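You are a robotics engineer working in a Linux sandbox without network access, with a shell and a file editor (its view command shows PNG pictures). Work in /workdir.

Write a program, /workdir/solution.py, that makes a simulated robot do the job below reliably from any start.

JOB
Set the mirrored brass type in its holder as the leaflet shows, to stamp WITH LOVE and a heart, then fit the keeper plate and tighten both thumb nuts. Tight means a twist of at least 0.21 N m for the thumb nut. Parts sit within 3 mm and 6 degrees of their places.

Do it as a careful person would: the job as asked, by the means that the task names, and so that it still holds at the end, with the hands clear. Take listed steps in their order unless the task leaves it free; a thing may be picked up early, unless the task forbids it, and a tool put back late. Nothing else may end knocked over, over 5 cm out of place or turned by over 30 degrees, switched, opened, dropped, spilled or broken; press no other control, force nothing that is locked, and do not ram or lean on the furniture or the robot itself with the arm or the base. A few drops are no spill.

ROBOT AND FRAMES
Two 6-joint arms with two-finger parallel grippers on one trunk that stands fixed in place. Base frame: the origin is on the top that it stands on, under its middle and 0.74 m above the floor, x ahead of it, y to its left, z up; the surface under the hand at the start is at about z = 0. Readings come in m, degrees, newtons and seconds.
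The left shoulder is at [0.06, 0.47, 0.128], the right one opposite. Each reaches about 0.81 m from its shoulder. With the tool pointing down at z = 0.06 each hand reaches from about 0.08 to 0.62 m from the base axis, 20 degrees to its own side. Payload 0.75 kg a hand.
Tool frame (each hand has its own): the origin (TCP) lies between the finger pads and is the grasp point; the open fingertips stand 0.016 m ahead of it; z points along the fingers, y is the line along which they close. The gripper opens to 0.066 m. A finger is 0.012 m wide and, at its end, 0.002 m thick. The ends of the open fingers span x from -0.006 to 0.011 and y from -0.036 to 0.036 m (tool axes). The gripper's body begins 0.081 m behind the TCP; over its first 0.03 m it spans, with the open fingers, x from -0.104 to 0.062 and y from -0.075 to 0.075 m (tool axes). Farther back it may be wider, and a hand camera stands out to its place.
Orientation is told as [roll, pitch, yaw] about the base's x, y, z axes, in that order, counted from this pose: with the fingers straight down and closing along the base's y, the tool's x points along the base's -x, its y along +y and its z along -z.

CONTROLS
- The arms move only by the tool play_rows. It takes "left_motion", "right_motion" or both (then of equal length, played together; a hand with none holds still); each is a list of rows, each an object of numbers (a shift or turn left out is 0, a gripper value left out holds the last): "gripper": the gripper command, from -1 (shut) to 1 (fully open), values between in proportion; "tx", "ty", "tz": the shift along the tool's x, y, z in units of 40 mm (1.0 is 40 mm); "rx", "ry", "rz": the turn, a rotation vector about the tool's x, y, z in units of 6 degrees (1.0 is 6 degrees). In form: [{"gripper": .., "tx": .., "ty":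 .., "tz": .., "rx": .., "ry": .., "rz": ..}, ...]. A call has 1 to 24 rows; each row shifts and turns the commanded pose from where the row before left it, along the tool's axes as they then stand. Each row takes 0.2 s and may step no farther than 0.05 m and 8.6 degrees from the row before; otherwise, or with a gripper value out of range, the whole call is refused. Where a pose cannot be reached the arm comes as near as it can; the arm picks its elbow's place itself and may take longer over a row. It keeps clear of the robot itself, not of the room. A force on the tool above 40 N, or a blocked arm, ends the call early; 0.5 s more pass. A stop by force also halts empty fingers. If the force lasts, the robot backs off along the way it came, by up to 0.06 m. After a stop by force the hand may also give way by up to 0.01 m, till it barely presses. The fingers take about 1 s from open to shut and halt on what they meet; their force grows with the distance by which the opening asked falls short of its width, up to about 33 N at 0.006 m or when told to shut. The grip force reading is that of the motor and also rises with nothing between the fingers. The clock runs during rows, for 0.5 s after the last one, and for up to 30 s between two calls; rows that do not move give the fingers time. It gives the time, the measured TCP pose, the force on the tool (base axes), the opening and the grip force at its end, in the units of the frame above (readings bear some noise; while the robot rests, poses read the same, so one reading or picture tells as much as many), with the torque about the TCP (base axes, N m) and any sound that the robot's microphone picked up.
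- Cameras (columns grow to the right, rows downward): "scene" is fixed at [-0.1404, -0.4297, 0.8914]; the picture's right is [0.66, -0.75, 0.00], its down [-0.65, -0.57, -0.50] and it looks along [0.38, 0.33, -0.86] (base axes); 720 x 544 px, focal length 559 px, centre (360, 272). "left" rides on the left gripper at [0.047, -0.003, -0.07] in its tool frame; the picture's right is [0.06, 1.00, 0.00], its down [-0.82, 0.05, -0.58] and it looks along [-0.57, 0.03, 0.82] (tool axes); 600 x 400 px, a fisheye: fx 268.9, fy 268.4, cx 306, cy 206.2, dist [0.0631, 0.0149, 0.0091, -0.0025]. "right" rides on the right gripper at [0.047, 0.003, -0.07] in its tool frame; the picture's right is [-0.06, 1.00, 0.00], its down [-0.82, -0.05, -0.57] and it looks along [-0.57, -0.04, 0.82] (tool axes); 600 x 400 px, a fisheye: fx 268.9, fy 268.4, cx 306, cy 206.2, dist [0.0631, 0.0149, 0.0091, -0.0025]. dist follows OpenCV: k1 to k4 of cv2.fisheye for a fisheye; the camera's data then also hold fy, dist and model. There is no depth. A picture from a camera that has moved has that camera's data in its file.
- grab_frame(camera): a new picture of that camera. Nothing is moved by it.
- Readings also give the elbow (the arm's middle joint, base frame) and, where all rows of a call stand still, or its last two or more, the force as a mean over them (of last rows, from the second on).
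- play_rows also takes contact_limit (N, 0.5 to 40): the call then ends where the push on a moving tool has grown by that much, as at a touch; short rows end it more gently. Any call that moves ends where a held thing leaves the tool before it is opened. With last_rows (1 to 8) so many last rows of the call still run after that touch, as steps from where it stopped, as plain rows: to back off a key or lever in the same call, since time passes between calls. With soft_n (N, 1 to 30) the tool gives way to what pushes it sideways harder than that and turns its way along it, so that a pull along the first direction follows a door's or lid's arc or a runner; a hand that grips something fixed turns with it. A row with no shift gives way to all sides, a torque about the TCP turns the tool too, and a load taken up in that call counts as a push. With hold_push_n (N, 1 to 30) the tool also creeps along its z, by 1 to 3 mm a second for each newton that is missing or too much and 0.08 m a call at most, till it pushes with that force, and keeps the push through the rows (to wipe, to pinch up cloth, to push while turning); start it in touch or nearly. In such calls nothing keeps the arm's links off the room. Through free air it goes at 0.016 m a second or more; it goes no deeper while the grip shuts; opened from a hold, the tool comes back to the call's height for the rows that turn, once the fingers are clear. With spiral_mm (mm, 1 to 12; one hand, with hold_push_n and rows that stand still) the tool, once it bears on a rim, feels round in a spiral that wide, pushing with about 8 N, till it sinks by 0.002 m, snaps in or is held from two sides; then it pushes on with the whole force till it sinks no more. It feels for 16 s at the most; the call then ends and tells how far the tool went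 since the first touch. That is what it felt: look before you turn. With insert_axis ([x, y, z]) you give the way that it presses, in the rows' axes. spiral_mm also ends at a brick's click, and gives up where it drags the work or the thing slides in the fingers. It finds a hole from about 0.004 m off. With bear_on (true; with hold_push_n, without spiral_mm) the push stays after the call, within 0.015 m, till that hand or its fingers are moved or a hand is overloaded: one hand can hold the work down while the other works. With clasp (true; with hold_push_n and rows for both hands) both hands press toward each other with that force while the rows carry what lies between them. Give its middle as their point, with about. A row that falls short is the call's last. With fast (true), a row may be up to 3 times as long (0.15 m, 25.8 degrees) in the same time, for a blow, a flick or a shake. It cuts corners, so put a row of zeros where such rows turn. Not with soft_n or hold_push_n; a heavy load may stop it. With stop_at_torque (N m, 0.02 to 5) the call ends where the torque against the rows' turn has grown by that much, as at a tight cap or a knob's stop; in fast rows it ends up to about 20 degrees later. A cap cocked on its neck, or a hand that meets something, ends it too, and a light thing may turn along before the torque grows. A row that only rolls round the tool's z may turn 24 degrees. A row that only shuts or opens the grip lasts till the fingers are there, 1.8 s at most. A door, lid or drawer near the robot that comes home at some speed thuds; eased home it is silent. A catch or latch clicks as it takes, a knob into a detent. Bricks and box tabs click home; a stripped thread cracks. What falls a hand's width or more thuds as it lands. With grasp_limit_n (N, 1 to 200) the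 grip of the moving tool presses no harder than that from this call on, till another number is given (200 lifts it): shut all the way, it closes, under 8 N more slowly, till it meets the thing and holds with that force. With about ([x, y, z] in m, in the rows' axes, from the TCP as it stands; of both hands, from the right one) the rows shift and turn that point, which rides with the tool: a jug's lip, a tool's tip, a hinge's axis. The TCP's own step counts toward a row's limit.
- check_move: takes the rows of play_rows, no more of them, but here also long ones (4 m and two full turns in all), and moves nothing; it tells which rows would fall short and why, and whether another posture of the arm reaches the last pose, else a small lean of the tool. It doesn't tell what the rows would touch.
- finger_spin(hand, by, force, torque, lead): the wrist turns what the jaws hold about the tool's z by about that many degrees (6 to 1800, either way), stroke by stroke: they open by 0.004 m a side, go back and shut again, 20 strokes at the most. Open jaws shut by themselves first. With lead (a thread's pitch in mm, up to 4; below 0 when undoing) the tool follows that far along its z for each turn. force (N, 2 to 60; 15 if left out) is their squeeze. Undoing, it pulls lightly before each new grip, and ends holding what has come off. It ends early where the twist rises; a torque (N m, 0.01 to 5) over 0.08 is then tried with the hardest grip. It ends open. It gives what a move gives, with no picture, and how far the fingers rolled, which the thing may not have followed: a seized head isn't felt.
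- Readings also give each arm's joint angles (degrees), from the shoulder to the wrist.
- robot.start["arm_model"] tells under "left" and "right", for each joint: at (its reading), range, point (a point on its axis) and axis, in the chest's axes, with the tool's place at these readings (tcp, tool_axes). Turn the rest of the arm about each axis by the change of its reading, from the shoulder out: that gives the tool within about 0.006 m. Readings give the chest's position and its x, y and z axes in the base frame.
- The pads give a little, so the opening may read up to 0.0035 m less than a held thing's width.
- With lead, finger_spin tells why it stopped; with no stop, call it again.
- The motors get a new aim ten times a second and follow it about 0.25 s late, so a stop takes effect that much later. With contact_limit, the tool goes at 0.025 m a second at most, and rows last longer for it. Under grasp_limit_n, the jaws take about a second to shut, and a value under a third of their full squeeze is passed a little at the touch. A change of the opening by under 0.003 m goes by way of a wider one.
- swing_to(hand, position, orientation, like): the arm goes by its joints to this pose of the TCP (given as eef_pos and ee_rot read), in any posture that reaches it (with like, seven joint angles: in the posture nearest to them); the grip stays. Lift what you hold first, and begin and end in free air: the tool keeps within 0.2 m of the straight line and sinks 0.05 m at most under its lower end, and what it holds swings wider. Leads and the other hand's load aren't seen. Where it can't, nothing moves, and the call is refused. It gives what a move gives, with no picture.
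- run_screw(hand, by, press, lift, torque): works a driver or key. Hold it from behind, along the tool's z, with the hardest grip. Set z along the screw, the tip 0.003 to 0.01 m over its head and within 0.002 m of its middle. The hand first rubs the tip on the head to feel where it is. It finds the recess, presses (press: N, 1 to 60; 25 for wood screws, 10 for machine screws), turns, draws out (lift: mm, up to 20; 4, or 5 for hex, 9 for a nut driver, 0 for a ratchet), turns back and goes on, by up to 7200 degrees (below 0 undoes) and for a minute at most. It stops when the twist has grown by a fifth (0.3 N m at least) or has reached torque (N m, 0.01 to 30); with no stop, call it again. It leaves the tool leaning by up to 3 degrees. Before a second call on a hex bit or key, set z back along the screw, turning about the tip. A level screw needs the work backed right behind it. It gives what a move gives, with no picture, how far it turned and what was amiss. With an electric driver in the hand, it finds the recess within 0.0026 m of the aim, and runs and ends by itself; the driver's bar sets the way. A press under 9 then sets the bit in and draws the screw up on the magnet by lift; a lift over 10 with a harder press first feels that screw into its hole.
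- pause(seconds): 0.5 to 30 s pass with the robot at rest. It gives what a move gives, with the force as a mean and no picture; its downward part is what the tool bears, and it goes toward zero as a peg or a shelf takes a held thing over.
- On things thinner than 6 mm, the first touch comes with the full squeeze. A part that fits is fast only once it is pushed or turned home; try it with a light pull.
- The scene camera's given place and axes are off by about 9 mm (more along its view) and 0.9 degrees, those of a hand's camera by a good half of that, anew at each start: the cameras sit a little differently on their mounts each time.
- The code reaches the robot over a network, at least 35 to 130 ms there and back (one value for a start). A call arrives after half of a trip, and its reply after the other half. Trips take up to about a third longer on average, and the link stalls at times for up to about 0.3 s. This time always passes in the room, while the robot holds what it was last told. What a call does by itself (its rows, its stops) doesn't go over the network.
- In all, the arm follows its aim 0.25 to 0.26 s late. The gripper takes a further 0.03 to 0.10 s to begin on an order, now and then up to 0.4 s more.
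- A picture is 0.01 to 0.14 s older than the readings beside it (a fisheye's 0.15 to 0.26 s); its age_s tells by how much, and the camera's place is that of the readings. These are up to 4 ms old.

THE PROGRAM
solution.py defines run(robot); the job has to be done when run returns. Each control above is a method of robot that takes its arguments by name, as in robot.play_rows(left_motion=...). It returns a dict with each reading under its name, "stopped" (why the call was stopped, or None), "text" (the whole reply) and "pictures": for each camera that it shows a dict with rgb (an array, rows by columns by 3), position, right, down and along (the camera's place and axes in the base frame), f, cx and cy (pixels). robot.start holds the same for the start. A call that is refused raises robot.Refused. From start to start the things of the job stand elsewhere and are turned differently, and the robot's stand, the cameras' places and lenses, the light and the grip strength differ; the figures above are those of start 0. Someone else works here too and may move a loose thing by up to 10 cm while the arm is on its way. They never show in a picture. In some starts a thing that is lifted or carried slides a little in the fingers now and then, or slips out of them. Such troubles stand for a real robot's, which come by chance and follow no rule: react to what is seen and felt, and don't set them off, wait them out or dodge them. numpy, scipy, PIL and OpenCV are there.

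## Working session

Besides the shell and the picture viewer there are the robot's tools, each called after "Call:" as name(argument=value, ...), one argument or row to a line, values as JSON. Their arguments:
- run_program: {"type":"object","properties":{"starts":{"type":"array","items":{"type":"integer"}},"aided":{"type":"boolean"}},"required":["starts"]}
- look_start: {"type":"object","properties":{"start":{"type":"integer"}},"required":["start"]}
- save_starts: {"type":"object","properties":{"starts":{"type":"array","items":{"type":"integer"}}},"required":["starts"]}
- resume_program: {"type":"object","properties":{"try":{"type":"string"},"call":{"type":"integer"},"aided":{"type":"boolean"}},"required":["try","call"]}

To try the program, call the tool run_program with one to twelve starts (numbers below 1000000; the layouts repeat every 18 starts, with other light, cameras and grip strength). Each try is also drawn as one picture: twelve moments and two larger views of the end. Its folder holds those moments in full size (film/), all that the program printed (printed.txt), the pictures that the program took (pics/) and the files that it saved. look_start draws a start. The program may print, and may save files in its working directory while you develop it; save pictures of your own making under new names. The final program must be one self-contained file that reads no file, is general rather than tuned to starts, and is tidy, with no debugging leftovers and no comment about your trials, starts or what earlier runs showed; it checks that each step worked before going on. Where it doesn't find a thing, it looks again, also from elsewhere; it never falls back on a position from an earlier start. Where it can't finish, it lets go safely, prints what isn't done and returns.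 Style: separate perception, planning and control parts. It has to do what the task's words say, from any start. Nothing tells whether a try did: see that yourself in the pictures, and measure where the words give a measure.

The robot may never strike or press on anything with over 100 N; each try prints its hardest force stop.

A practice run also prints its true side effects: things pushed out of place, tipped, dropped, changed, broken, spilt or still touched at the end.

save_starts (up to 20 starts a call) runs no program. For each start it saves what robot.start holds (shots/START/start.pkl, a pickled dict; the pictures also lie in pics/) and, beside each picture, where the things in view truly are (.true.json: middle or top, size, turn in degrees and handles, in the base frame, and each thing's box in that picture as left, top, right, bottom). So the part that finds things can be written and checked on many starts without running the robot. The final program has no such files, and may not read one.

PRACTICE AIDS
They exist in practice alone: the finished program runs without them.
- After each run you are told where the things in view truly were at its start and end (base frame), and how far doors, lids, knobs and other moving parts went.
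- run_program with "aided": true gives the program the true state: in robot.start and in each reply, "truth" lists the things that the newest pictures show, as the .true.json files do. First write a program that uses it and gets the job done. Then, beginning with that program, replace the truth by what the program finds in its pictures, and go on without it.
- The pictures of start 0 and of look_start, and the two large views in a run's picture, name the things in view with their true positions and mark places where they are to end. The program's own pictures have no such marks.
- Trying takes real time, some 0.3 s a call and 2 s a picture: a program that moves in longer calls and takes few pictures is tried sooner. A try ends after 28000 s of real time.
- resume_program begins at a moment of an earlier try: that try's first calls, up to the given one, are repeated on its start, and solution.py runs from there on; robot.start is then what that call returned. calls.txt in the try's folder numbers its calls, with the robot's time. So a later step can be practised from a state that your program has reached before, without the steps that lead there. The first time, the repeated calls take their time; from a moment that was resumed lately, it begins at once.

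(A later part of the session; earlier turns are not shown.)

```bash
cd /workdir; cat src/f_world.py src/g_plan.py
```

```text
# ======================================================================================
# Perception: what is where
# ======================================================================================

TABLE = ((-0.06, 0.62), (-0.56, 0.56))
HOLDER_TRUST = stiffness(2 * MM, 0.7 * MM, 0.4 * MM, [0.15 * DEG] * 2, 1.5 * DEG)
IN_FINGERS = stiffness(3 * MM, 0.5 * MM, 2 * MM, 3 * DEG, 7 * DEG, 2 * DEG)
PAD = shift(3.5 * MM, 0, 13 * MM)  # where the fingers hold a thing, in the tool frame


def slot_pose(index):
    """The place of a block of the row, in the holder's frame."""
    return shift(0, (index - (len(ROW) - 1) / 2) * PITCH, SLOT_FLOOR)


class World:
    """The things on the table, as far as they have been seen."""

    def __init__(self, poses, leaflet, feet):
        self.board, self.leaflet = poses["board"], leaflet
        self.holder = Thing(HOLDER, poses["holder"], "holder")
        self.keeper = Thing(KEEPER, poses["keeper"], "keeper")
        self.anchor = poses["holder"]  # the holder's pose as it was seen from many sides
        self.loose = []  # blocks and nuts that lie about
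        self.row = []  # the blocks in the slot, from right to left
        self.fitted = []  # the keeper and the nuts, once they are on the holder
        self.fixtures = [(self.board, [BOARD] + RESTS), (leaflet, [box(20, 215, -10, 310, x=17)]),
                         (np.eye(4), POST_FOOT), (POST_LEAN, POST)]
        self.fixtures += [(shift(foot[0], foot[1], 0), ARM_FOOT) for foot in feet]

    @property
    def blocks(self):
        return [thing for thing in self.loose if thing.shape is not NUT]

    @property
    def nuts(self):
        return [thing for thing in self.loose if thing.shape is NUT]

    def solids(self, without=()):
        """Poses and boxes of everything that may be in the way."""
        things = dict.fromkeys([self.holder, self.keeper] + self.loose + self.row + self.fitted)
        return (self.fixtures + [(self.holder.pose, STUDS)]
                + [(t.pose, t.shape.solid) for t in things if t not in without])

    def ground(self, points):
        """Height of the board or the table under points."""
        on_board = (np.abs(apply(inverse(self.board), points)[..., :2]) < BOARD[1, :2]).all(-1)
        return np.where(on_board, BOARD[1, 2], 0.0)

    def taken(self, points):
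        """Which points lie in grey things or behind the leaflet."""
        local = apply(inverse(self.leaflet), points)
        result = (local[..., 0] > -8 * MM) & (np.abs(local[..., 1]) < 0.225)
        for where, boxes in self.fixtures[2:] + [(t.pose, t.shape.solid) for t in [self.holder, self.keeper] + self.nuts]:
            result |= box_distance(apply(inverse(where), points), np.array(boxes)).min(-1) < 11 * MM
        return result

    def take_stock(self, pictures, area=TABLE):
        """Forgets what the pictures no longer show in an area and adds what is new there."""
        for thing in list(self.loose):
            views = best_views(pictures, thing.middle, 3)
            if views and all(low < v < high for v, (low, high) in zip(thing.middle, area)):
                if not self.refit(thing, views, (5, 2.5), 3 * MM):
                    self.loose.remove(thing)
        for block in find_blocks(pictures, area, self.ground, self.blocks + self.row):
            if not self.taken(block.middle[None])[0] or block.middle[0] < self.leaflet[0, 3] + 0.01:
                self.name_block(block, best_views(pictures, block.middle + 15 * MM * UP, 3))
                self.loose.append(block)
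        wanted = 2 - sum(thing.shape is NUT for thing in self.loose + self.fitted)
        if wanted > 0:
            self.loose += find_nuts(pictures, area, self.board, self.ground, self.taken)[:wanted]

    def refit(self, thing, pictures, reaches, within):
        """Fits a loose thing anew; false if it is not seen within this distance of its place."""
        near = [t for t in self.loose if t is not thing and length(t.middle - thing.middle) < 60 * MM]
        views = [p.without([t for t in near if length(t.middle - p.camera[:3, 3])
                            < length(thing.middle - p.camera[:3, 3])]) for p in pictures]
        trial = copy.copy(thing)
        if thing.shape is NUT:
            share = fit_nut(views, trial, reaches, trust_about(thing.pose, ON_TABLE if thing.standing else LOOSELY))
        else:
            share = fit_block(views, trial, reaches, trust_about(thing.pose, ON_TABLE))
        if share < 0.4 or length(trial.middle - thing.middle) > within:
            return False
        thing.pose = trial.pose
        return True

    def name_block(self, block, pictures):
        """Reads the letter of a standing block; gives by how much it beats the next likeliest."""
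        if not block.standing or not pictures:
            return 0.0
        if block.shape is BLANK:
            block.name = "blank"
            return 1.0
        readings = read_letter(pictures, block.pose)
        first, second = sorted(readings, key=lambda name: -readings[name][0])[:2]
        block.name = first if readings[first][0] > 0.6 else None
        block.pose = readings[first][1] if block.name else block.pose
        return (readings[first][0] - readings[second][0]) / (1.02 - readings[second][0]) if block.name else 0.0

    def examine(self, thing, picture):
        """Measures a loose thing from close by; false if it is not there."""
        if thing is self.keeper:
            where, share = fit_shape([picture.without(self.loose)], KEEPER, thing.pose, (8, 4, 2), HOLDER_TRUST)
            thing.pose = where if share > 0.5 else thing.pose
            return share > 0.5
        if thing.shape is NUT:
            found, share = search_nut([picture], thing.middle + 6 * MM * UP, self.board, self.ground)
            if share < 0.5:
                return False
            thing.pose, thing.sure = found.pose, True
            return True
        name, thing.name = thing.name, None
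        there = thing.standing and self.refit(thing, [picture], (9, 4, 2.5), 5 * MM)
        if not there or thing.shape is BLANK:
            others = [block for block in self.blocks + self.row if block is not thing]
            found, area = search_block([picture], thing.middle, self.ground, others)
            if area < 100:
                return False
            if length(found.middle - thing.middle) < 9 * MM and thing.views:
                found, _ = search_block([picture] + thing.views, thing.middle, self.ground, others)
            thing.shape, thing.pose, thing.views = found.shape, found.pose, found.views
        thing.views = thing.views + [picture]
        lead = self.name_block(thing, [picture])
        thing.sure = lead > 0.5 or (thing.sure and thing.name == name)
        self.refit(thing, [picture], (3, 2), 5 * MM)
        return True

    def examine_around(self, thing, picture):
        """Measures the blocks next to a thing, and adds those that are new there."""
        for other in self.blocks:
            if other is not thing and length(other.middle - thing.middle) < 45 * MM:
                self.refit(other, [picture], (4, 2.5), 3 * MM)

    def move_holder(self, where):
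        change = where @ inverse(self.holder.pose)
        for thing in [self.holder] + self.row + self.fitted:
            thing.pose = change @ thing.pose

    def examine_holder(self, picture, held=()):
        """Measures the holder from close by; false if it is not there."""
        view = picture.without(self.row + self.fitted + self.loose + list(held))
        where, share = fit_shape([view], HOLDER, self.anchor, (6, 3, 2), HOLDER_TRUST)
        log('  holder', step_between(self.anchor, where)/([MM]*3+[DEG]*3), round(share, 2))
        if share > 0.45:
            self.move_holder(where)
        return share > 0.45

    def examine_row(self, picture, blocks):
        """Measures blocks in the slot by their letters; gives those that were not seen there."""
        unseen = []
        for block in blocks:
            if block.shape is LETTER:
                upright = self.holder.pose @ self.seat(block)
                likeness, where = read_letter([picture], upright, (0,), [block.name])[block.name]
                trial = Thing(LETTER, where, block.name)
                if likeness < 0.7 or fit_glyph([picture], trial) < 0.5:
                    unseen.append(block)
                else:
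                    block.pose = trial.pose
        return unseen

    def seat(self, block):
        """The pose, in the holder's frame, of a block that stands on the floor of the slot."""
        local = inverse(self.holder.pose) @ block.pose
        return pose(rot_z(heading(local[:3, 0])), (local[0, 3], local[1, 3], SLOT_FLOOR))


def examine_held(thing, picture):
    """Measures how a thing sits in the fingers; false if it is not seen there."""
    tool = picture.camera @ inverse(picture.eye.mount)
    trust = trust_about(thing.pose, IN_FINGERS, tool @ PAD)
    for reaches in (7, 3, 2), (20, 12, 6, 3, 2):
        trial = copy.copy(thing)
        if thing.shape is KEEPER:
            trial.pose, share = fit_shape([picture], KEEPER, thing.pose, reaches, trust)
        else:
            share = (fit_nut if thing.shape is NUT else fit_block)([picture], trial, reaches, trust)
        if share > 0.5:
            thing.pose = trial.pose
            return True
    return False


# ======================================================================================
# Planning
# ======================================================================================

TRAVEL = 70 * MM  # whatever moves across the table keeps above this height
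FULL_OPENING = 66 * MM
MOST_LEAN = 53 * DEG
RELEASE = 7 * MM  # by this much the fingers open to let go


def finger_skin(opening):
    finger = FINGER + [0, opening / 2, 0]
    return np.vstack([finger, finger * [1, -1, 1]])


def lifted(tool, skin):
    """A tool pose raised till the hand and these points on it are at the height for travel."""
    lowest = min(apply(tool, skin)[:, 2].min(), (apply(tool, PALM[:, :3])[:, 2] - PALM[:, 3]).min())
    return raised(tool, max(TRAVEL - lowest, 0))


class Room:
    """The solids among which the hands have to move."""

    def __init__(self, world, without=()):
        solids = [(inverse(where), corners) for where, boxes in world.solids(without) for corners in boxes]
        self.frames, self.boxes = (np.array(column) for column in zip(*solids))
        self.boxes[0, 1, 2] -= 3 * MM  # the fingertips may come close to the board and the table
        self.table = -3 * MM

    def distances(self, points, which=slice(None)):
        """Distance of each point (the last axis) from each of these solids."""
        frames, boxes = self.frames[which], self.boxes[which, :, :, None]
        local = frames[:, :3, :3] @ points.T + frames[:, :3, 3:]
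        beyond = np.maximum(boxes[:, 0] - local, local - boxes[:, 1])
        return np.sqrt((np.maximum(beyond, 0) ** 2).sum(1)) + np.minimum(beyond.max(1), 0)

    def gap(self, points, radii=0.0):
        """Least distance of balls from the solids and the table, as far as it is small."""
        centre = points.mean(0, keepdims=True)
        near = self.distances(centre)[:, 0] < np.max(length(points - centre) + radii) + 20 * MM
        heights = points[None, :, 2] - self.table
        return float((np.vstack([heights, self.distances(points, near)]) - radii).min())

    def ease(self, eye, tool, skin=None):
        """How freely an arm takes a pose: 1 is ample, 0 is touching or at the limit of a joint."""
        joints = eye.joints(tool)
        ease = min(eye.linkage.margin(joints) / (8 * DEG), 1)
        if ease > 0 and skin is not None:
            ease = min(ease, self.gap(apply(tool, skin)) / (5 * MM))
        if ease > 0:
            shoulder, elbow, wrist = apply(eye.base, eye.linkage.chain(joints + eye.offsets)[1][1:4])
            share = np.linspace(0, 1, 7)[:, None]
            palm, upper_arm = apply(tool, PALM[:, :3]), shoulder + share * (elbow - shoulder)
            gaps = (self.gap(palm, PALM[:, 3]), self.gap(wrist + share * (elbow - wrist), 35 * MM),
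                    (length(palm - upper_arm[:, None]) - PALM[:, 3]).min() - 40 * MM)
            ease = min(ease, min(gaps) / (14 * MM))
        return ease

    def access(self, eye, tool, skin=None, load=()):
        """The same for a pose to which the hand comes down from above."""
        ease = self.ease(eye, tool, skin)
        if ease > 0:
            ease = min(ease, self.ease(eye, lifted(tool, np.vstack([FINGER[:8], *load]))))
        return ease


class Grip:
    """A way to hold a thing: the tool's pose in the frame of the thing, and the width held.

    Only a square grip serves to put the thing in its place on the holder.
    """

    def __init__(self, thing, tool, width, square, cost):
        self.thing, self.tool, self.width, self.square, self.cost = thing, tool, width, square, cost

    @property
    def load(self):
        """The corners of the thing in the tool frame."""
        return apply(inverse(self.tool), self.thing.shape.corners().reshape(-1, 3))


def pinch(point, closing, approach):
    """The tool pose that has its pads at a point."""
    return pose(np.column_stack([cross(closing, approach), closing, approach]), point) @ inverse(PAD)


def block_grips(block, where):
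    height = block.shape.height
    for axis, sign, angle in itertools.product(range(3), (1, -1), range(-180, 180, 10)):
        closing = sign * np.eye(3)[axis]
        if abs(where[2, axis]) > 0.4 or (axis == 0 and where[2, 2] < -0.5):
            continue
        approach = rotation(closing * angle * DEG) @ ((0, 0, -1) if axis < 2 else (1, 0, 0))
        lean = tilt_of(-where[:3, :3] @ approach)
        if lean > MOST_LEAN:
            continue
        width = (2 * SHANK_HALF, 2 * BLOCK_HALF, block.shape.solid[-1, 1, 2])[axis]
        point = UP * (height - 7 * MM if axis < 2 and where[2, 2] > -0.5 else width / 2)
        for rise in (0, 4 * MM) if abs(where[2, 2]) < 0.5 else (0,):
            yield Grip(block, pinch(point + rise * where[2, :3], closing, approach), width,
                       axis == angle == rise == 0, lean / DEG / 50 + (axis == 2) + rise / (4 * MM))


def nut_grips(nut, where):
    flat = tilt_of(where[:3, 2]) < 7 * DEG
    level = heading(cross(UP, where[2, :3]))
    for yaw, lean, rise in itertools.product(range(0, 360, 15 if flat else 180), range(-50, 51, 10), (0, 3 * MM)):
        closing = rot_z(level + yaw * DEG)[:, 0]
        approach = rotation(closing * lean * DEG) @ -UP
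        if lean % 20 == 0 or not flat:
            tool = pinch((5.5 * MM + rise) * UP, closing, approach) @ shift(2.5 * MM * (lean == 0), 0, 0)
            if tilt_of(-where[:3, :3] @ approach) < MOST_LEAN:
                yield Grip(nut, tool, 2 * NUT_RADIUS, flat and lean == rise == 0, abs(lean) / 50 + rise / (3 * MM))


def keeper_grips(keeper, _):
    for sign in 1, -1:
        yield Grip(keeper, pinch(1.5 * MM * UP, np.array([sign, 0.0, 0.0]), -UP), 42 * MM, True, 0)


def grips_of(thing, where):
    return {NUT: nut_grips, KEEPER: keeper_grips}.get(thing.shape, block_grips)(thing, where)


class Move:
    """A hand takes a thing with a grip, coming down with this opening."""

    def __init__(self, hand, grip, opening, ease):
        self.hand, self.grip, self.opening, self.ease = hand, grip, opening, ease


class Planner:
    """Finds how a thing gets to one of its goals, if need be by way of rests on the table.

    At a rest the thing may be stood up, gripped anew or taken over by the other hand.
    """

    # Pairs of the number of rests and the least ease, in the order in which they are tried.
    LEVELS = (0, 0.9), (0, 0.55), (1, 0.9), (1, 0.55), (0, 0.3), (1, 0.3), (2, 0.55), (2, 0.3), (1, 0.1), (2, 0.1)

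    def __init__(self, world, hands, thing, goals, without=()):
        self.world, self.hands, self.thing, self.goals = world, hands, thing, goals
        self.room = Room(world, [thing, *without])
        self.known = {}

    def remember(self, key, work):
            self.known[key] = work()

    def take(self, hand, grip, where):
        """The Move with the opening that suits best."""
        tool, best = where @ grip.tool, Move(hand, grip, grip.width, -1.0)
        failures = sum(length(step_between(tool, old) / ([8 * MM] * 3 + [15 * DEG] * 3)) < 1
                       for old in hand.failed)
        limit = self.room.access(hand.eye, tool) / (1 + failures) ** 2
        for spare, worth in (16 * MM, 1.0), (10 * MM, 0.85), (6 * MM, 0.5):
            if min(limit, worth) > max(best.ease, 0):
                opening = min(grip.width + spare, FULL_OPENING)
                ease = min(limit, worth, self.room.gap(apply(tool, finger_skin(opening))) / (4 * MM))
                best = Move(hand, grip, opening, ease) if ease > best.ease else best
        return best

    def moves(self, where, square):
        """The ways to take the thing from a pose, the most natural first."""
        def cost(move):
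            joints = move.hand.eye.joints(where @ move.grip.tool)
            return move.grip.cost + 0.1 * abs(joints[5]) - 0.3 * min(joints[2], 1.3) - 2 * move.ease

        grips = [grip for grip in grips_of(self.thing, where) if grip.square or not square]
        moves = [self.take(hand, grip, where) for hand in self.hands for grip in grips]
        return sorted((move for move in moves if move.ease > 0), key=cost)

    def rests(self):
        """Poses on free spots near the goal: first those that stand, then those that lie."""
        spots = ground_grid((0.12, 0.44), (-0.36, 0.37), 0, 15 * MM).reshape(-1, 3).astype(float)
        spots[:, 2] = self.world.ground(spots)
        edge = np.abs(apply(inverse(self.world.board), spots)[:, :2]) - BOARD[1, :2]
        free = self.room.distances(spots + 12 * MM * UP)[1:].min(0)
        keep = (np.abs(edge.max(1)) > 22 * MM) & (free > 26 * MM)
        spots, free = spots[keep], free[keep]
        merit = 4 * np.minimum(free, 50 * MM) - length(spots - self.goals[0][:3, 3])
        chosen = []
        for spot in spots[np.argsort(-merit)]:
            if len(chosen) < 14 and all(length(spot - other) > 55 * MM for other in chosen):
                chosen.append(spot)
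        kinds = [np.eye(4)]
        if self.thing.shape is not NUT:
            lying = rest_poses(self.thing.shape)[2:]
            kinds += lying + [rest @ pose(rot_z(180 * DEG)) for rest in lying]
        return [[pose(rot_z(yaw * DEG), spot) @ kind for spot in chosen for yaw in range(0, 360, 30)]
                for kind in kinds]

    def destination(self, hand, grip, rests, need):
        """Where a hand brings what it holds, with so many rests yet to come; None if nowhere."""
        def access(where, skin):
            return self.remember((id(hand), grip, where.tobytes()), lambda: self.room.access(
                hand.eye, where @ grip.tool, skin, grip.load))

        if rests == 0:
            goals = [goal for goal in self.goals if grip.square and access(goal, None) >= need]
            return min(goals, key=lambda goal: abs(hand.eye.joints(goal @ grip.tool)[5]), default=None)
        skin, tried = finger_skin(grip.width + RELEASE), 0
        for kind in self.remember("rests", self.rests)[:1 if rests == 1 else None]:
            if tilt_of(-(kind[0] @ grip.tool)[:3, 2]) < MOST_LEAN + 3 * DEG:
                for where in kind:
                    if access(where, skin) >= need:
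                        if self.first_move(where, rests - 1, need):
                            return where
                        tried += 1
                        if rests > 1 and tried > 8:
                            return None
        return None

    def first_move(self, where, rests, need):
        def search():
            moves = self.remember((where.tobytes(), rests == 0), lambda: self.moves(where, rests == 0))
            return next((move for move in moves if move.ease >= need
                         and self.destination(move.hand, move.grip, rests, need) is not None), None)
        return self.remember((where.tobytes(), rests, need), search)

    def plan(self, least_rests=0):
        """The Move with which the thing's way begins, or None."""
        moves = (self.first_move(self.thing.pose, *level) for level in self.LEVELS if level[0] >= least_rests)
        return next((move for move in moves if move), None)

    def place(self, hand, grip, least_rests=0):
        """Where a hand puts down what it holds, and whether that is the goal."""
        for rests, need in self.LEVELS:
            where = self.destination(hand, grip, rests, need) if rests >= least_rests else None
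            if where is not None:
                return where, rests == 0
        return None, False

    def renew(self, move, tool):
        """The Move that comes nearest to a planned tool pose now that the thing has been measured."""
        grips = [grip for grip in grips_of(self.thing, self.thing.pose) if grip.square or not move.grip.square]
        misses = [length(step_between(tool, self.thing.pose @ grip.tool) / ([15 * MM] * 3 + [20 * DEG] * 3))
                  for grip in grips]
        moves = [(self.take(move.hand, grip, self.thing.pose), miss) for grip, miss in zip(grips, misses) if miss < 1]
        moves = [(new, miss) for new, miss in moves if new.ease > 0.5 * move.ease]
        return max(moves, key=lambda pair: pair[0].ease - pair[1], default=[None])[0]


def eased(first, goals):
    """Joint goals with a last step that slows down, so that the arm does not overshoot."""
    while True:
        before, last = ([first] + goals)[-2:]
        if np.abs(last - before)[:3].max() < 1.2 * DEG and np.abs(last - before).max() < 3 * DEG:
            return goals
        goals = goals[:-1] + [before + 0.6 * (last - before), last]


def straight(eye, first, last, step):
    """Joint goals along a short straight line."""
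    change = step_between(first, last)
    count = math.ceil(max(length(change[:3]) / step, length(change[3:]) / (8 * DEG), 1))
    return [eye.joints(first @ step_pose(change * k / count)) for k in range(1, count + 1)]


def sweep(eye, stops, skin, pace=1.0):
    """Joint goals that lead evenly through these joint angles and keep the height for travel."""
    goals = []
    for first, last in zip(stops, stops[1:]):
        distance = length(eye.tool(last)[:3, 3] - eye.tool(first)[:3, 3])
        count = math.ceil(max(distance / (40 * MM), np.abs(last - first).sum() / (22 * DEG), 0.5) / pace)
        goals += [eye.joints(lifted(eye.tool(first + (last - first) * k / count), skin))
                  for k in range(1, count + 1)]
    return eased(stops[0], goals)


def plan_route(room, hand, target, skin, pace):
    """Joint goals to a target; where the direct way is tight, by way of open ground."""
    eye, first, last = hand.eye, hand.joints, hand.eye.joints(target)
    ways = [[]]
    for x, y in (0.25, 0.24), (0.24, 0.10), (0.29, 0.36):
        hub = eye.joints(tool_pose((x, hand.side * y, 0.13)))
        early, late = np.append(hub[:5], first[5]), np.append(hub[:5], last[5])
        ways += [[early], [late], [early, late]]
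    ample = min(room.ease(eye, hand.tool, skin), room.ease(eye, target, skin), 0.9) - 0.1
    best = -np.inf, None
    for way in ways:
        goals = sweep(eye, [first, *way, last], skin, pace)
        ease = min(room.ease(eye, eye.tool(goal), skin) for goal in goals)
        best = (ease, goals) if ease > best[0] else best
        if ease >= ample:
            break
    if best[0] < min(ample, 0):
        raise Setback(f"there is no free way for the {hand.name} arm")
    return best[1]


def plan_views(room, hands, point, count, distance=0.2):
    """Pairs of a hand and a tool pose that show a point from as many sides as may be."""
    options, skin = [], finger_skin(FULL_OPENING)
    for hand, yaw, pitch in itertools.product(hands, range(0, 360, 30), (10, -15, 30)):
        tool = tool_pose((0, 0, 0), yaw * DEG, pitch * DEG)
        camera = tool @ hand.eye.mount
        sight = camera[:3, :3] @ unit(np.array([0, -0.25, 1]))
        tool = lifted(shift(*(point - distance * sight - camera[:3, 3])) @ tool, skin)
        ease = room.ease(hand.eye, tool, skin)
        if ease > 0.5:
            options.append((ease - sight[2] + hand.side * np.sign(point[1]), sight, hand, tool))
    chosen = []
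    while options and len(chosen) < count:
        merits = [merit - 3 * sum((sight @ other[1]) ** 8 for other in chosen) for merit, sight, _, _ in options]
        chosen.append(options.pop(int(np.argmax(merits))))
    return [option[2:] for option in chosen]
```

```bash
cd /workdir; cat src/m_control.py src/n_skills.py src/p_job.py
```

```text
# ======================================================================================
# Control: the arms
# ======================================================================================

class Rig:
    """The robot with its latest readings and its two hands."""

    def __init__(self, robot):
        self.robot, self.readings = robot, robot.start
        self.hands = [Hand(self, "left", 1), Hand(self, "right", -1)]

    def call(self, control, **arguments):
        try:
            reply = getattr(self.robot, control)(**arguments)
        except self.robot.Refused as refusal:
            raise Setback(f"{control} was refused: {refusal}") from refusal
        if "left_eef_pos" in reply:
            self.readings = reply
        return reply


class Hand:
    """One arm, moved by true poses.

    Friction lets each joint stand still while its command crosses a dead band. The hand keeps
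    track of how far the command lies from the middle of that band (the lead) and takes up the slack.
    """

    STILL = np.array([0.06, 0.08, 0.1, 0.1, 0.1, 0.1]) * DEG

    def __init__(self, rig, name, side):
        self.rig, self.name, self.side = rig, name, side
        self.linkage = Linkage(rig.readings, name)
        self.eye = Eye(self.linkage, rig.readings["pictures"][name], self.read_pose())
        self.lead = np.zeros(6)
        self.held = None  # the Grip on what the hand holds
        self.failed = []  # tool poses at which a grasp has failed

    def read(self, key):
        return self.rig.readings[f"{self.name}_{key}"]

    def read_pose(self):
        roll, pitch, yaw = np.array(self.read("ee_rot")) * DEG
        return tool_pose(self.read("eef_pos"), yaw, pitch, roll)

    @property
    def joints(self):
        return self.linkage.solve(self.read_pose())

    @property
    def tool(self):
        return self.eye.tool(self.joints)

    @property
    def opening(self):
        return self.read("gripper_width")

    @property
    def carried(self):
        """The pose of the thing that is held."""
        return self.tool @ inverse(self.held.tool)

    @property
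    def skin(self):
        """Points on the fingers and on what they hold."""
        if self.held:
            return np.vstack([finger_skin(self.held.width), self.held.load])
        return finger_skin(FULL_OPENING)

    def look(self):
        data = self.rig.call("grab_frame", camera=self.name)["pictures"][self.name]
        picture = Picture(data["rgb"], self.eye, self.joints, self.opening)
        picture.cover_fingers()
        return picture

    def send(self, rows, **options):
        for start in range(0, len(rows), 24):
            reply = self.rig.call("play_rows", **{f"{self.name}_motion": rows[start:start + 24]}, **options)
            if reply["stopped"]:
                self.lead = np.zeros(6)
                raise Setback(f"the {self.name} arm was stopped: {reply['stopped']}")

    def grip(self, opening):
        self.send([{"gripper": 2 * opening / FULL_OPENING - 1}])

    def dead_band(self, joints):
        """Middle and half width of each joint's dead band; the shoulder's grows with the reach."""
        upper, fore, _ = self.linkage.links
        reach = upper * math.sin(joints[1]) + fore * math.sin(joints[1] + joints[2]) - 0.45
        return (np.array([0, -3.4 * reach, 0, 0, 0, 0]) * DEG,
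                np.array([0.3, 0.58 + 1.3 * reach, 0.4, 0.12, 0.13, 0.27]) * DEG)

    def follow(self, goals, opening=None, touch=False, rest=0):
        """Leads the joints through a list of goals; with touch, something may hold them back."""
        first = self.joints
        at, side = first, np.zeros(6)
        commands = [first + self.dead_band(first)[0] + self.lead]
        for goal in goals:
            moves = np.abs(goal - at) > self.STILL
            side, at = np.where(moves, np.sign(goal - at), side), np.where(moves, goal, at)
            for joints in [first, goal] if len(commands) == 1 and len(goals) > 1 else [goal]:
                middle, band = self.dead_band(joints)
                commands.append(joints + middle + side * band)
        poses = [self.linkage.forward(command) for command in commands]
        steps = [step_between(a, b) / ([40 * MM] * 3 + [6 * DEG] * 3) for a, b in zip(poses, poses[1:])]
        rows = [dict(zip(("tx", "ty", "tz", "rx", "ry", "rz"), map(float, step))) for step in steps]
        if opening is not None:
            rows[0]["gripper"] = 2 * opening / FULL_OPENING - 1
        self.send(rows + [{}] * rest, fast=any(length(s[:3]) > 1.24 or length(s[3:]) > 1.42 for s in steps))
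        middle, band = self.dead_band(self.joints)
        self.lead = commands[-1] - middle - self.joints
        if not touch:
            travel = np.abs(self.joints - first)
            driven = (side != 0) & (travel > self.STILL)
            surprise = np.where(driven, side * band, np.clip(self.lead, -band, band)) - self.lead
            self.lead += surprise * (1 if travel.max() > 12 * DEG or np.abs(surprise).max() > 0.9 * DEG else 0.5)

    def move(self, *targets, step=12 * MM, **options):
        """Goes through tool poses on straight lines."""
        poses = (self.tool,) + targets
        goals = [goal for a, b in zip(poses, poses[1:]) for goal in straight(self.eye, a, b, step)]
        self.follow(eased(self.joints, goals), **options)

    def carry(self, *targets, **options):
        """The same with poses of the thing that is held."""
        self.move(*(target @ self.held.tool for target in targets), **options)

    def rise(self):
        """Goes straight up to the height for travel."""
        target = lifted(self.tool, self.skin)
        if target[2, 3] > self.tool[2, 3] + 5 * MM:
            self.move(target, step=15 * MM, rest=1)


# ======================================================================================
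# Control: handling things
# ======================================================================================

# Places (for the left hand), yaw, pitch and roll from which each hand looks over the table.
SURVEY = [((0.30, 0.32, 0.20), 0, 10, 0), ((0.35, 0.26, 0.16), 0, 0, 0), ((0.33, 0.08, 0.16), 0, 0, 0),
          ((0.21, 0.07, 0.15), 0, 10, 0), ((0.17, 0.24, 0.20), 0, 15, 0), ((0.26, 0.27, 0.16), 90, 0, 0),
          ((0.23, 0.04, 0.11), 90, 0, 0), ((0.26, 0.16, 0.14), -45, 0, 25), ((0.24, 0.10, 0.11), -90, 0, 0),
          ((0.24, 0.17, 0.15), -170, 0, 0), ((0.20, 0.27, 0.17), -90, 0, 0)]
PARKED = (0.24, 0.40, 0.20), 0, 0, 0
GIVE = 1.1 * MM  # by about this much the opening reads less than the width of what is held


class Missing(Setback):
    """A thing is not where it was thought to be."""

    def __init__(self, thing, message):
        super().__init__(f"the {thing.name or 'block'} {message}")
        self.thing = thing


def station(hand, place, yaw, pitch, roll):
    """A tool pose that is given for the left hand, mirrored for the right one."""
    return tool_pose(np.array(place) * [1, hand.side, 1], hand.side * yaw * DEG, pitch * DEG,
                     hand.side * roll * DEG)


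def survey(rig):
    """Pictures of the whole table; the hands start high or parked, and end parked."""
    def go(hand, view):
        goal = hand.eye.joints(station(hand, *view))
        hand.follow(sweep(hand.eye, [hand.joints, goal], hand.skin), opening=FULL_OPENING, rest=1)

    pictures = []
    go(rig.hands[1], PARKED)
    for hand in rig.hands:
        for view in SURVEY:
            go(hand, view)
            pictures.append(hand.look())
        go(hand, PARKED)
    return pictures


def around(point, reach):
    return [(value - reach, value + reach) for value in point[:2]]


class Handler:
    """Takes things, carries them and puts them down, and keeps the world up to date."""

    def __init__(self, rig, world):
        self.rig, self.hands, self.world = rig, rig.hands, world

    def park(self, hand):
        target = station(hand, *PARKED)
        if length(hand.tool[:3, 3] - target[:3, 3]) > 30 * MM:
            self.go(hand, target)

    def go(self, hand, target):
        thing = hand.held and hand.held.thing
        hand.rise()
        route = plan_route(Room(self.world, [thing]), hand, target, hand.skin,
                           0.6 if thing is self.world.keeper else 1.0)
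        hand.follow(route, opening=None if thing else FULL_OPENING, rest=1)

    def hover(self, hand, tool):
        """Brings a hand over a tool pose and takes a picture there."""
        for other in self.hands:
            if other is not hand:
                self.park(other)
        target = lifted(tool, hand.skin)
        self.go(hand, target)
        if length(hand.tool[:3, 3] - target[:3, 3]) > 6 * MM:
            hand.move(target, rest=1)
        if length(hand.tool[:3, 3] - target[:3, 3]) > 6 * MM:
            hand.failed.append(tool)
            raise Setback(f"the {hand.name} arm fell short")
        return hand.look()

    def look_at(self, point, count, distance=0.2):
        views = plan_views(Room(self.world), self.hands, point, count, distance)
        return [self.hover(hand, tool) for hand, tool in sorted(views, key=lambda view: view[0].side)]

    def approach(self, move):
        """Measures a thing from over it; gives the Move that fits what was seen, or None."""
        thing = move.grip.thing
        tool = thing.pose @ move.grip.tool
        picture = self.hover(move.hand, tool)
        if not self.world.examine(thing, picture):
            raise Missing(thing, "is not where it was")
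        self.world.examine_around(thing, picture)
        return Planner(self.world, self.hands, thing, []).renew(move, tool)

    def pick(self, move):
        hand, grip, thing = move.hand, move.grip, move.grip.thing
        tool = thing.pose @ grip.tool
        hand.failed.append(tool)
        hand.move(lifted(tool, hand.skin), opening=move.opening, rest=1)
        if move.opening < grip.width + 12 * MM:
            top = apply(thing.pose, thing.shape.corners())[..., 2].max()
            over = raised(tool, top + 8 * MM - apply(tool, FINGER)[:, 2].min())
            hand.move(over)
            if abs(step_between(over, hand.tool)[1]) > 0.7 * MM:
                hand.move(over)
        hand.move(tool, touch=True)
        log('pick', thing.name, hand.name, f'ease {move.ease:.2f} open {move.opening*1e3:.0f} lean {tilt_of(-tool[:3,2])/DEG:.0f} err', step_between(tool, hand.tool)/([MM]*3+[DEG]*3))
        if hand.tool[2, 3] > tool[2, 3] + 2 * MM:
            hand.move(tool, touch=True)
        if hand.tool[2, 3] > tool[2, 3] + 5.5 * MM:
            raise Missing(thing, "could not be reached: the fingers met something")
        reached = inverse(thing.pose) @ hand.tool
        hand.grip(0)
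        log('  width', f'{(hand.opening-grip.width)*1e3:.1f}', hand.read('gripper_force'))
        if abs(hand.opening + GIVE - grip.width) > 3 * MM:
            hand.grip(move.opening)
            raise Missing(thing, "is not between the fingers")
        x, _, z = step_between(grip.tool, reached)[:3]
        hand.held = Grip(thing, grip.tool @ shift(x, 0, z), grip.width, grip.square, 0)
        hand.failed.pop()
        if thing in self.world.loose:
            self.world.loose.remove(thing)
        hand.rise()
        self.check_hold(hand)

    def check_hold(self, hand):
        if hand.opening < hand.held.width - GIVE - 5 * MM:
            raise Setback(f"the {hand.held.thing.name or 'block'} has slipped out")

    def bring(self, hand, where):
        """Carries the held thing over a pose and measures how it sits in the fingers."""
        picture = self.hover(hand, where @ hand.held.tool)
        self.check_hold(hand)
        thing = hand.held.thing
        thing.pose = hand.carried
        seen = examine_held(thing, picture)
        log('  held', seen, step_between(hand.held.tool, inverse(thing.pose) @ hand.tool)/([MM]*3+[DEG]*3))
        if seen:
            hand.held.tool = inverse(thing.pose) @ hand.tool
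        return picture

    def let_go(self, hand, where):
        """Opens the fingers on a thing that has come to rest at a pose, and goes up."""
        grip = hand.held
        hand.grip(grip.width + RELEASE)
        hand.held, grip.thing.pose, grip.thing.views = None, where, []
        hand.rise()

    def put_down(self, hand, where):
        thing = hand.held.thing
        self.bring(hand, where)
        hand.carry(raised(where, 20 * MM), raised(where, 4 * MM))
        hand.carry(raised(where, -1 * MM), step=3 * MM, touch=True)
        log('put', thing.name, where[:3, 3]/MM, step_between(where, hand.carried)/([MM]*3+[DEG]*3))
        self.world.loose.append(thing)
        self.let_go(hand, where)

    def offset(self, hand, seat):
        """How far the held thing is from its seat, along the holder's axes."""
        return (inverse(self.world.holder.pose) @ hand.carried)[:3, 3] - seat[:3, 3]

    def steer(self, hand, seat, *offsets, **options):
        """Carries the held thing through offsets (millimetres, the holder's axes) from its seat."""
        hand.carry(*(self.world.holder.pose @ shift(*np.array(offset) * MM) @ seat for offset in offsets), **options)
        log('   steer', offsets[-1], self.offset(hand, seat) / MM, step_between(self.world.holder.pose @ seat, hand.carried)[3:] / DEG, hand.read('contact_force')[2])
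        return self.offset(hand, seat) / MM

    def line_up(self, hand, seat, offset, within):
        for _ in range(4):
            if (np.abs(self.steer(hand, seat, offset, step=6 * MM) - offset) < within).all():
                return

    def set_block(self, hand, seat):
        """Sets the held block into the slot, flush with one wall; seat is in the holder's frame."""
        world, block = self.world, hand.held.thing
        picture = self.bring(hand, world.holder.pose @ shift(0, 3 * MM, 0) @ seat)
        if not world.examine_holder(picture, [block]):
            raise Missing(world.holder, "is not where it was")
        aside = min(2.5, (SLOT_HALF - BLOCK_HALF - seat[1, 3]) / MM / 3)
        self.line_up(hand, seat, (0, 3.5, 40), (1.8, 1.8, 3))
        self.steer(hand, seat, (0, 3.5, 22), (0, aside, 12), step=8 * MM)
        for across in 0, 0, 1, -1, 2, -2:
            if self.steer(hand, seat, (across, aside, 2.5), step=4 * MM, touch=True)[2] < 5.3:
                break
        else:
            raise Setback(f"the {block.name} does not go into the slot")
        for _ in range(3):
            if abs(self.steer(hand, seat, (2, 0.2, 1.5), step=2 * MM, touch=True)[1]) < 1:
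                break
        x, y, z = self.steer(hand, seat, (2, 0.2, -1), step=2 * MM, touch=True)
        world.row.append(block)
        self.let_go(hand, world.holder.pose @ shift(x * MM, y * MM, 0) @ seat)
        picture = hand.look()
        world.examine_holder(picture)
        unseen = world.examine_row(picture, world.row)
        log('  row', [b.name for b in unseen], *[f"{b.name}:{(world.seat(b)[:2,3]-slot_pose(i)[:2,3])*1e3}{(heading(world.seat(b)[:3,0])/DEG+90)%180-90:.0f}" for i, b in enumerate(world.row)])

    def fit_keeper(self, hand, seat):
        world = self.world
        picture = self.bring(hand, world.holder.pose @ shift(45 * MM, 0, 0) @ seat)
        world.examine_holder(picture, [world.keeper])
        picture = self.bring(hand, world.holder.pose @ shift(1 * MM, 0, 0) @ seat)
        self.line_up(hand, seat, (1.1, 0, 31), (1, 1, 2))
        hand.look()
        for across in 1.1, 1.1, 2, 0.2, 3, -0.8:
            if self.steer(hand, seat, (across, 0, 18), step=3 * MM, touch=True)[2] < 21:
                break
        hand.look()
        for across in 0.5, 0.5, -0.5, 1.5, -1.5:
            if self.steer(hand, seat, (across, 0, 10), step=3 * MM, touch=True)[2] < 13.5:
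                break
        self.steer(hand, seat, (0.5, 0, 1.5), step=3 * MM, touch=True)
        world.fitted.append(world.keeper)
        self.let_go(hand, world.holder.pose @ seat)
        hand.look()

    def screw_nut(self, hand, seat):
        world, nut = self.world, hand.held.thing
        picture = self.bring(hand, world.holder.pose @ seat)
        world.examine_holder(picture, [nut])
        self.line_up(hand, seat, (0, 0, 5), (0.8, 0.8, 2))
        hand.look()
        self.steer(hand, seat, (0, 0, -1), step=2 * MM, touch=True)
        self.steer(hand, seat, (0, 0, -4), step=2 * MM, touch=True)
        hand.look()


# ======================================================================================
# The job
# ======================================================================================

def explore(rig):
    """Calibrates the arms and finds everything on the table."""
    eyes = [hand.eye for hand in rig.hands]
    pictures = survey(rig)
    poses = calibrate(eyes, pictures)
    leaflet = find_leaflet(pictures, poses["board"])
    world = World(poses, leaflet, [apply(eye.base, eye.linkage.shoulder) for eye in eyes])
    world.take_stock(pictures)
    return world


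def turned(seat, angles):
    return [seat @ pose(rot_z(angle * DEG)) for angle in angles]


class Job(Handler):

    def choose_block(self, name):
        """The block that is the one wanted, or else the one that most likely is."""
        def doubt(block):
            if block.name == name:
                return 0 if block.sure else 1
            if block.name is None:
                return 2 if block.standing else 3
            return 5 if block.sure else 4

        block = min(self.world.blocks, key=doubt, default=None)
        return block if block and doubt(block) < 5 else None

    def next_task(self):
        """The name of what is to be fitted next, the thing itself, its seats and the skill for it."""
        world = self.world
        if len(world.row) < len(ROW):
            name = ROW[len(world.row)]
            turns = (0, 180) if name in SYMMETRIC else (0,)
            return name, self.choose_block(name), turned(slot_pose(len(world.row)), turns), self.set_block
        if not world.fitted:
            return "keeper", world.keeper, turned(shift(0, 0, RAIL_TOP), (0, 180)), self.fit_keeper
        nut = world.nuts[0]
        studs = [shift(0, side * STUD_OFFSET, STUD_TOP) for side in (1, -1)]
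        studs = [s for s in studs if all(length(t.middle - (world.holder.pose @ s)[:3, 3]) > 0.03 for t in world.fitted)]
        stud = min(studs, key=lambda s: length(nut.middle - (world.holder.pose @ s)[:3, 3]))
        return "nut", nut, turned(stud, range(0, 360, 30)), self.screw_nut

    def step(self):
        world = self.world
        name, thing, seats, fit = self.next_task()
        goals = [world.holder.pose @ seat for seat in seats]
        move = Planner(world, self.hands, thing, goals).plan()
        if not move:
            raise Setback(f"there is no way to take the {name}")
        old = thing.pose
        move = self.approach(move)
        log('approach', name, thing.name, thing.sure, bool(move), step_between(old, thing.pose)/([MM]*3+[DEG]*3))
        if not move or (thing.standing and thing.name != name):
            return
        self.pick(move)
        where, final = Planner(world, self.hands, thing, goals).place(move.hand, move.hand.held)
        if final:
            fit(move.hand, inverse(world.holder.pose) @ where)
        else:
            self.put_down(move.hand, where)
```

```bash
cd /workdir; cat dev/build.sh dev/hooks.py dev/m_a.py dev/env.py; ls runs | tail -20; du -sh runs; df -h . | tail -1
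```

```text
#!/bin/sh
# usage: build.sh [dev main]   (without: the final program)
cd /workdir; if [ -n "$1" ]; then cat src/[a-y]_*.py dev/hooks.py dev/$1 > solution.py; else cat src/[a-y]_*.py > solution.py; fi; python3 -m py_compile solution.py && rm -rf __pycache__ && wc -l solution.py


# ---- dev hooks
import os,sys,pickle,time,json,glob,copy,traceback
np.set_printoptions(linewidth=220,precision=2,suppress=True)
_LOG=open('log.txt','a'); _PICS=[]; _DATA={}; _N=[0]; _RIG=[]
def log(*a):
    print(f"[{_N[0]} t={_RIG[0].readings['t']:.0f} cpu={time.process_time():.0f}]" if _RIG else '',*a,file=_LOG,flush=True)
_call=Rig.call
def _c(self,control,**a):
    if not _RIG: _RIG.append(self)
    r=_call(self,control,**a); _N[0]+=1
    if r['stopped'] or control not in('play_rows','grab_frame') or 'sound' in r['text'].lower() or 'hear' in r['text'].lower(): log(control,{k:v for k,v in a.items() if 'motion' not in k},'STOP' if r['stopped'] else '',r['stopped'],'|',' / '.join(l for l in r['text'].split('\n') if not l.startswith(('left_','right_','chest','t:','left joints','right joints')))[:700])
    return r
Rig.call=_c
_look=Hand.look
def _l(self):
    p=_look(self); p.n=_N[0]; p.hand=self.name; _PICS.append((p.n,self.name,p.joints,p.opening,_DATA.get('tag'))); return p
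Hand.look=_l
def _short(n): return n.replace('letter ','').replace(' type block','').replace('steel type ','').replace('black ','').replace('thumb ','').replace(' plate','')
def _truth():
    s=int(os.getcwd().split('start')[-1].split('_')[0]); d={}
    for f in glob.glob(f'/workdir/shots/{s%18}/pics/*.true.json'):
        for t in json.load(open(f))['things']:
            k=_short(t['name']); d[k+str(t['centre'][1]) if k=='nut' or k[:4]=='type' else k]=t
    return d
def _dump(**k):
    _DATA.update(k); rig=_RIG[0]
    pickle.dump(dict(_DATA,pics=_PICS,start=_DATA.get('start0') or {k:v for k,v in rig.robot.start.items() if k not in('truth',)},eyes={h.name:(h.eye.values,h.eye.mount) for h in rig.hands}),open('dump.pkl','wb'))
def _state(job):
    w=job.world; th=list(dict.fromkeys([w.holder,w.keeper]+w.loose+w.row+w.fitted+[h.held.thing for h in job.hands if h.held])); ix=lambda L:[th.index(t) for t in L]
    return dict(n=_N[0],things=[(next(k for k in('HOLDER','KEEPER','LETTER','BLANK','NUT') if globals()[k] is t.shape),t.pose,t.name,t.sure) for t in th],loose=ix(w.loose),row=ix(w.row),fitted=ix(w.fitted),board=w.board,leaflet=w.leaflet,
        hands=[(h.eye.values,h.eye.mount,h.eye.wood,h.lead,h.held and(th.index(h.held.thing),h.held.tool,h.held.width,h.held.square)) for h in job.hands])
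_CK={}
def _check(job):
    _CK[_N[0]]=_state(job); pickle.dump(_CK,open('ck.pkl','wb'))
def _restore(st,hands):
    for h,(v,m,wd,ld,_) in zip(hands,st['hands']): h.eye.set(v); h.eye.mount,h.eye.wood,h.lead=m,wd,ld
    w=World(dict(board=st['board'],holder=np.eye(4),keeper=np.eye(4)),st['leaflet'],[apply(h.eye.base,h.eye.linkage.shoulder) for h in hands]); th=[]
    for k,p,n,su in st['things']: th.append(Thing(globals()[k],p,n)); th[-1].sure=su
    w.holder,w.keeper=th[:2]; w.loose,w.row,w.fitted=([th[i] for i in st[k]] for k in('loose','row','fitted'))
    for h,x in zip(hands,st['hands']): h.held=x[4] and Grip(th[x[4][0]],*x[4][1:],0)
    return w
def _begin(robot):
    "rig and world, from a checkpoint when resumed (dev/resume.txt: run folder and call)"
    if robot.start['t']>1:
        run,n=open('/workdir/dev/resume.txt').read().split(); D=pickle.load(open(f'/workdir/runs/{run}/dump.pkl','rb')); now=robot.start
        class R: start=D['start']
        rig=Rig(R); rig.robot=robot; rig.readings=dict(D['start'],**now); _RIG.append(rig); _N[0]=int(n); _DATA['start0']=D['start']
        return rig,_restore(pickle.load(open(f'/workdir/runs/{run}/ck.pkl','rb'))[int(n)],rig.hands)
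    rig=Rig(robot); _DATA['tag']='survey'; w=explore(rig); _DATA['tag']='job'; return rig,w
_MOV=[]; _DATA['mov']=_MOV; _send=Hand.send; _follow=Hand.follow
def _s(self,rows,**o):
    if not hasattr(self,'cmd'): self.cmd=self.read_pose()
    q0=self.joints; cs=[self.linkage.solve(self.cmd)]
    for r in rows:
        self.cmd=self.cmd@step_pose(np.array([r.get(k,0) for k in("tx","ty","tz","rx","ry","rz")])*([.04]*3+[6*DEG]*3)); cs.append(self.linkage.solve(self.cmd))
    try: _send(self,rows,**o)
    finally: _MOV.append(dict(n=_N[0],hand=self.name,q0=q0,q1=self.joints,cs=np.array(cs),lead=self.lead.copy(),held=bool(self.held),fast=o.get('fast'),**self.__dict__.pop('info',{})))
def _f(self,goals,**o):
    self.info=dict(goal=goals[-1],touch=o.get('touch',False),rest=o.get('rest',0)); _follow(self,goals,**o)
Hand.send=_s; Hand.follow=_f
def run(robot):
    try:
        rig,world=_begin(robot); job=Job(rig,world); log('world',[(t.name,round(tilt_of(t.pose[:3,2])/DEG)) for t in world.loose])
        for i in range(36):
            _check(job); _dump()
            if any(h.held for h in rig.hands): break
            job.step()
        h=next(h for h in rig.hands if h.held)
        for i in range(4):
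            z=h.tool[:3,3]; rig.call('finger_spin',hand=h.name,by=360,force=15,torque=.25,lead=1.0); log('spin',(h.tool[:3,3]-z)/MM,h.joints[5]/DEG,h.opening); h.look()
    except Exception: log(traceback.format_exc()); print('EXC')
    _dump()
import os; os.environ['OPENBLAS_NUM_THREADS']='1'
import glob,pickle,json,sys,time,os
for _f in sorted(glob.glob('/workdir/src/[a-y]_*.py')): exec(compile(open(_f).read(),_f,'exec'))
np.set_printoptions(linewidth=220,precision=2,suppress=True,sign=" ",floatmode="fixed")
def rd(r,h): a=np.array(r[h+'_ee_rot'])*DEG; return tool_pose(r[h+'_eef_pos'],a[2],a[1],a[0])
def save(f,a): cv2.imwrite(f,a[...,::-1] if a.ndim==3 else a)
def grid(ims,cols):
    ims=list(ims)
    while len(ims)%cols: ims.append(np.zeros_like(ims[0]))
    return np.vstack([np.hstack(ims[i:i+cols]) for i in range(0,len(ims),cols)])
def dots(a,uv,sc=1,col=(255,0,0),r=1):
    for u in np.reshape(uv,(-1,2)): cv2.circle(a,tuple(np.round(((u+.5)*sc-.5)*8).astype(int)),int(8*r),col,-1,cv2.LINE_AA,3)
def short(n): return n.replace('letter ','').replace(' type block','').replace('steel type ','').replace('black ','').replace('thumb ','').replace(' plate','')
def truth(s):
    d={}
    for f in glob.glob(f'/workdir/shots/{s%18}/pics/*.true.json'):
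        for t in json.load(open(f))['things']:
            k=short(t['name']); d[k+str(t['centre'][1]) if k in('nut','type') or k[:4]=='type' else k]=t
    if 'keeper' in d:
        kx,ky,_=d['keeper']['centre']
        for k,(x,y) in dict(s=(.01,.2),n=(-.045,.2),a=(-.1,.23)).items(): d.setdefault(k,dict(centre=[kx+x,ky+y,.025],yaw=-90,tilt=0,foot_top_z=[.008,.042]))
    return d
def load5(s):
    log=pickle.load(open(f'/workdir/runs/005_start{s}/log.pkl','rb')); st=log[0][2]; last=st
    eyes={h:Eye(Linkage(st,h),st['pictures'][h],rd(st,h)) for h in('left','right')}; P={h:[] for h in eyes}
    for name,kw,r in log[1:]:
        if name=='grab_frame':
            h=kw['camera']; P[h].append(Picture(r['pictures'][h]['rgb'],eyes[h],eyes[h].linkage.solve(rd(last,h)),last[h+'_gripper_width']))
        elif 'left_eef_pos' in r: last=r
    return eyes,P
def loadrun(run,cal=True,tags=None):
    "dump, eyes, pictures of a run"
    D=pickle.load(open(f'/workdir/runs/{run}/dump.pkl','rb')); st=D['start']
    eyes={h:Eye(Linkage(st,h),st['pictures'][h],rd(st,h)) for h in('left','right')}
    if cal:
        for h,e in eyes.items(): e.set(D['eyes'][h][0]); e.mount=D['eyes'][h][1]
    P=[]; F={h:sorted(glob.glob(f'/workdir/runs/{run}/pics/*_{h}.png'),key=lambda f:int(os.path.basename(f).split('_')[0]))[1:] for h in eyes}
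    for n,h,q,w,tag in D['pics']:
        f=F[h].pop(0)
        if tags is not None and not tags(tag): continue
        p=Picture(cv2.imread(f)[...,::-1],eyes[h],q,w); p.n,p.hand,p.tag,p.file=n,h,tag,f; p.cover_fingers(); P.append(p)
    return D,eyes,P
SURV=['007_start2','007_start9','008_start1','008_start15','008_start16','008_start6','006_start4']+[f'005_start{s}' for s in(3,5,7,8,10,11)]
def loadsurvey(run):
    "calibrated survey (cached): eyes, pictures, poses, W, truth"
    s=int(run.split('start')[1]); f=f'/tmp/sv_{run}.pkl'
    if run[:3]=='005': eyes,P=load5(s); P=P['left']+P['right']
    else: D,eyes,P=loadrun(run,False,lambda t:t in('survey',None))
    if os.path.exists(f):
        ps,E,C=pickle.load(open(f,'rb'))
        for h,e in eyes.items(): e.set(E[h][0]); e.mount,e.wood=E[h][1:]
        for p,c in zip(P,C): p.camera=c; p.cover_fingers()
    else:
        ps=calibrate(list(eyes.values()),P); pickle.dump((ps,{h:(e.values,e.mount,e.wood) for h,e in eyes.items()},[p.camera for p in P]),open(f,'wb'))
    T=truth(s); kc=np.array(T['keeper']['centre']); W=pose(rot_z(heading(ps['board'][:3,0])*(s!=15))); W[:2,3]=(ps['keeper'][:3,3]-W[:3,:3]@kc)[:2]
    return eyes,P,ps,W,T
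def groundof(ps): return lambda p: np.where((np.abs(apply(inverse(ps['board']),p)[...,:2])<BOARD[1,:2]).all(-1),8*MM,0.)
def wire(a,p,shape,where,sc=1,o=(0,0),col=(255,0,0)):
    _,px,_,outer=shape.outline(p,where,False); dots(a,px[outer]-o,sc,col,.8); dots(a,px[~outer]-o,sc,(0,255,255),.6)
_h=open('/workdir/dev/hooks.py').read(); exec(_h[_h.index('def _restore'):_h.index('def _begin')])
def log(*a): print(*a)
def loadck(run,n=None,pics=False):
    "rig, world (at the last checkpoint <= n), pictures"
    D=pickle.load(open(f'/workdir/runs/{run}/dump.pkl','rb')); CK=pickle.load(open(f'/workdir/runs/{run}/ck.pkl','rb'))
    class R: start=D['start']
    rig=Rig(R); w=_restore(CK[max([k for k in CK if n is None or k<=n] or [min(CK)])],rig.hands); return rig,w
def getpic(run,n,rig):
    D=pickle.load(open(f'/workdir/runs/{run}/dump.pkl','rb')); i=[p[0] for p in D['pics']].index(n); _,h,q,w,_=D['pics'][i]
    F=sorted(glob.glob(f'/workdir/runs/{run}/pics/*_{h}.png'),key=lambda f:int(os.path.basename(f).split('_')[0])); own=[p[0] for p in D['pics'] if p[1]==h]
    f=F[len(F)-len(own)+own.index(n)]; p=Picture(cv2.imread(f)[...,::-1],rig.hands[h=='right'].eye,q,w); p.cover_fingers(); p.n=n; return p
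006_start9
007_start2
007_start9
008_start1
008_start15
008_start16
008_start6
009_start2
009_start9
010_start2
011_start12
011_start8
012_start12
012_start2
013_start12
013_start13
013_start8
014_start12
014_start2
014_start8
863M	runs
/dev/vda        252G  3.4G   78G   5% /
```

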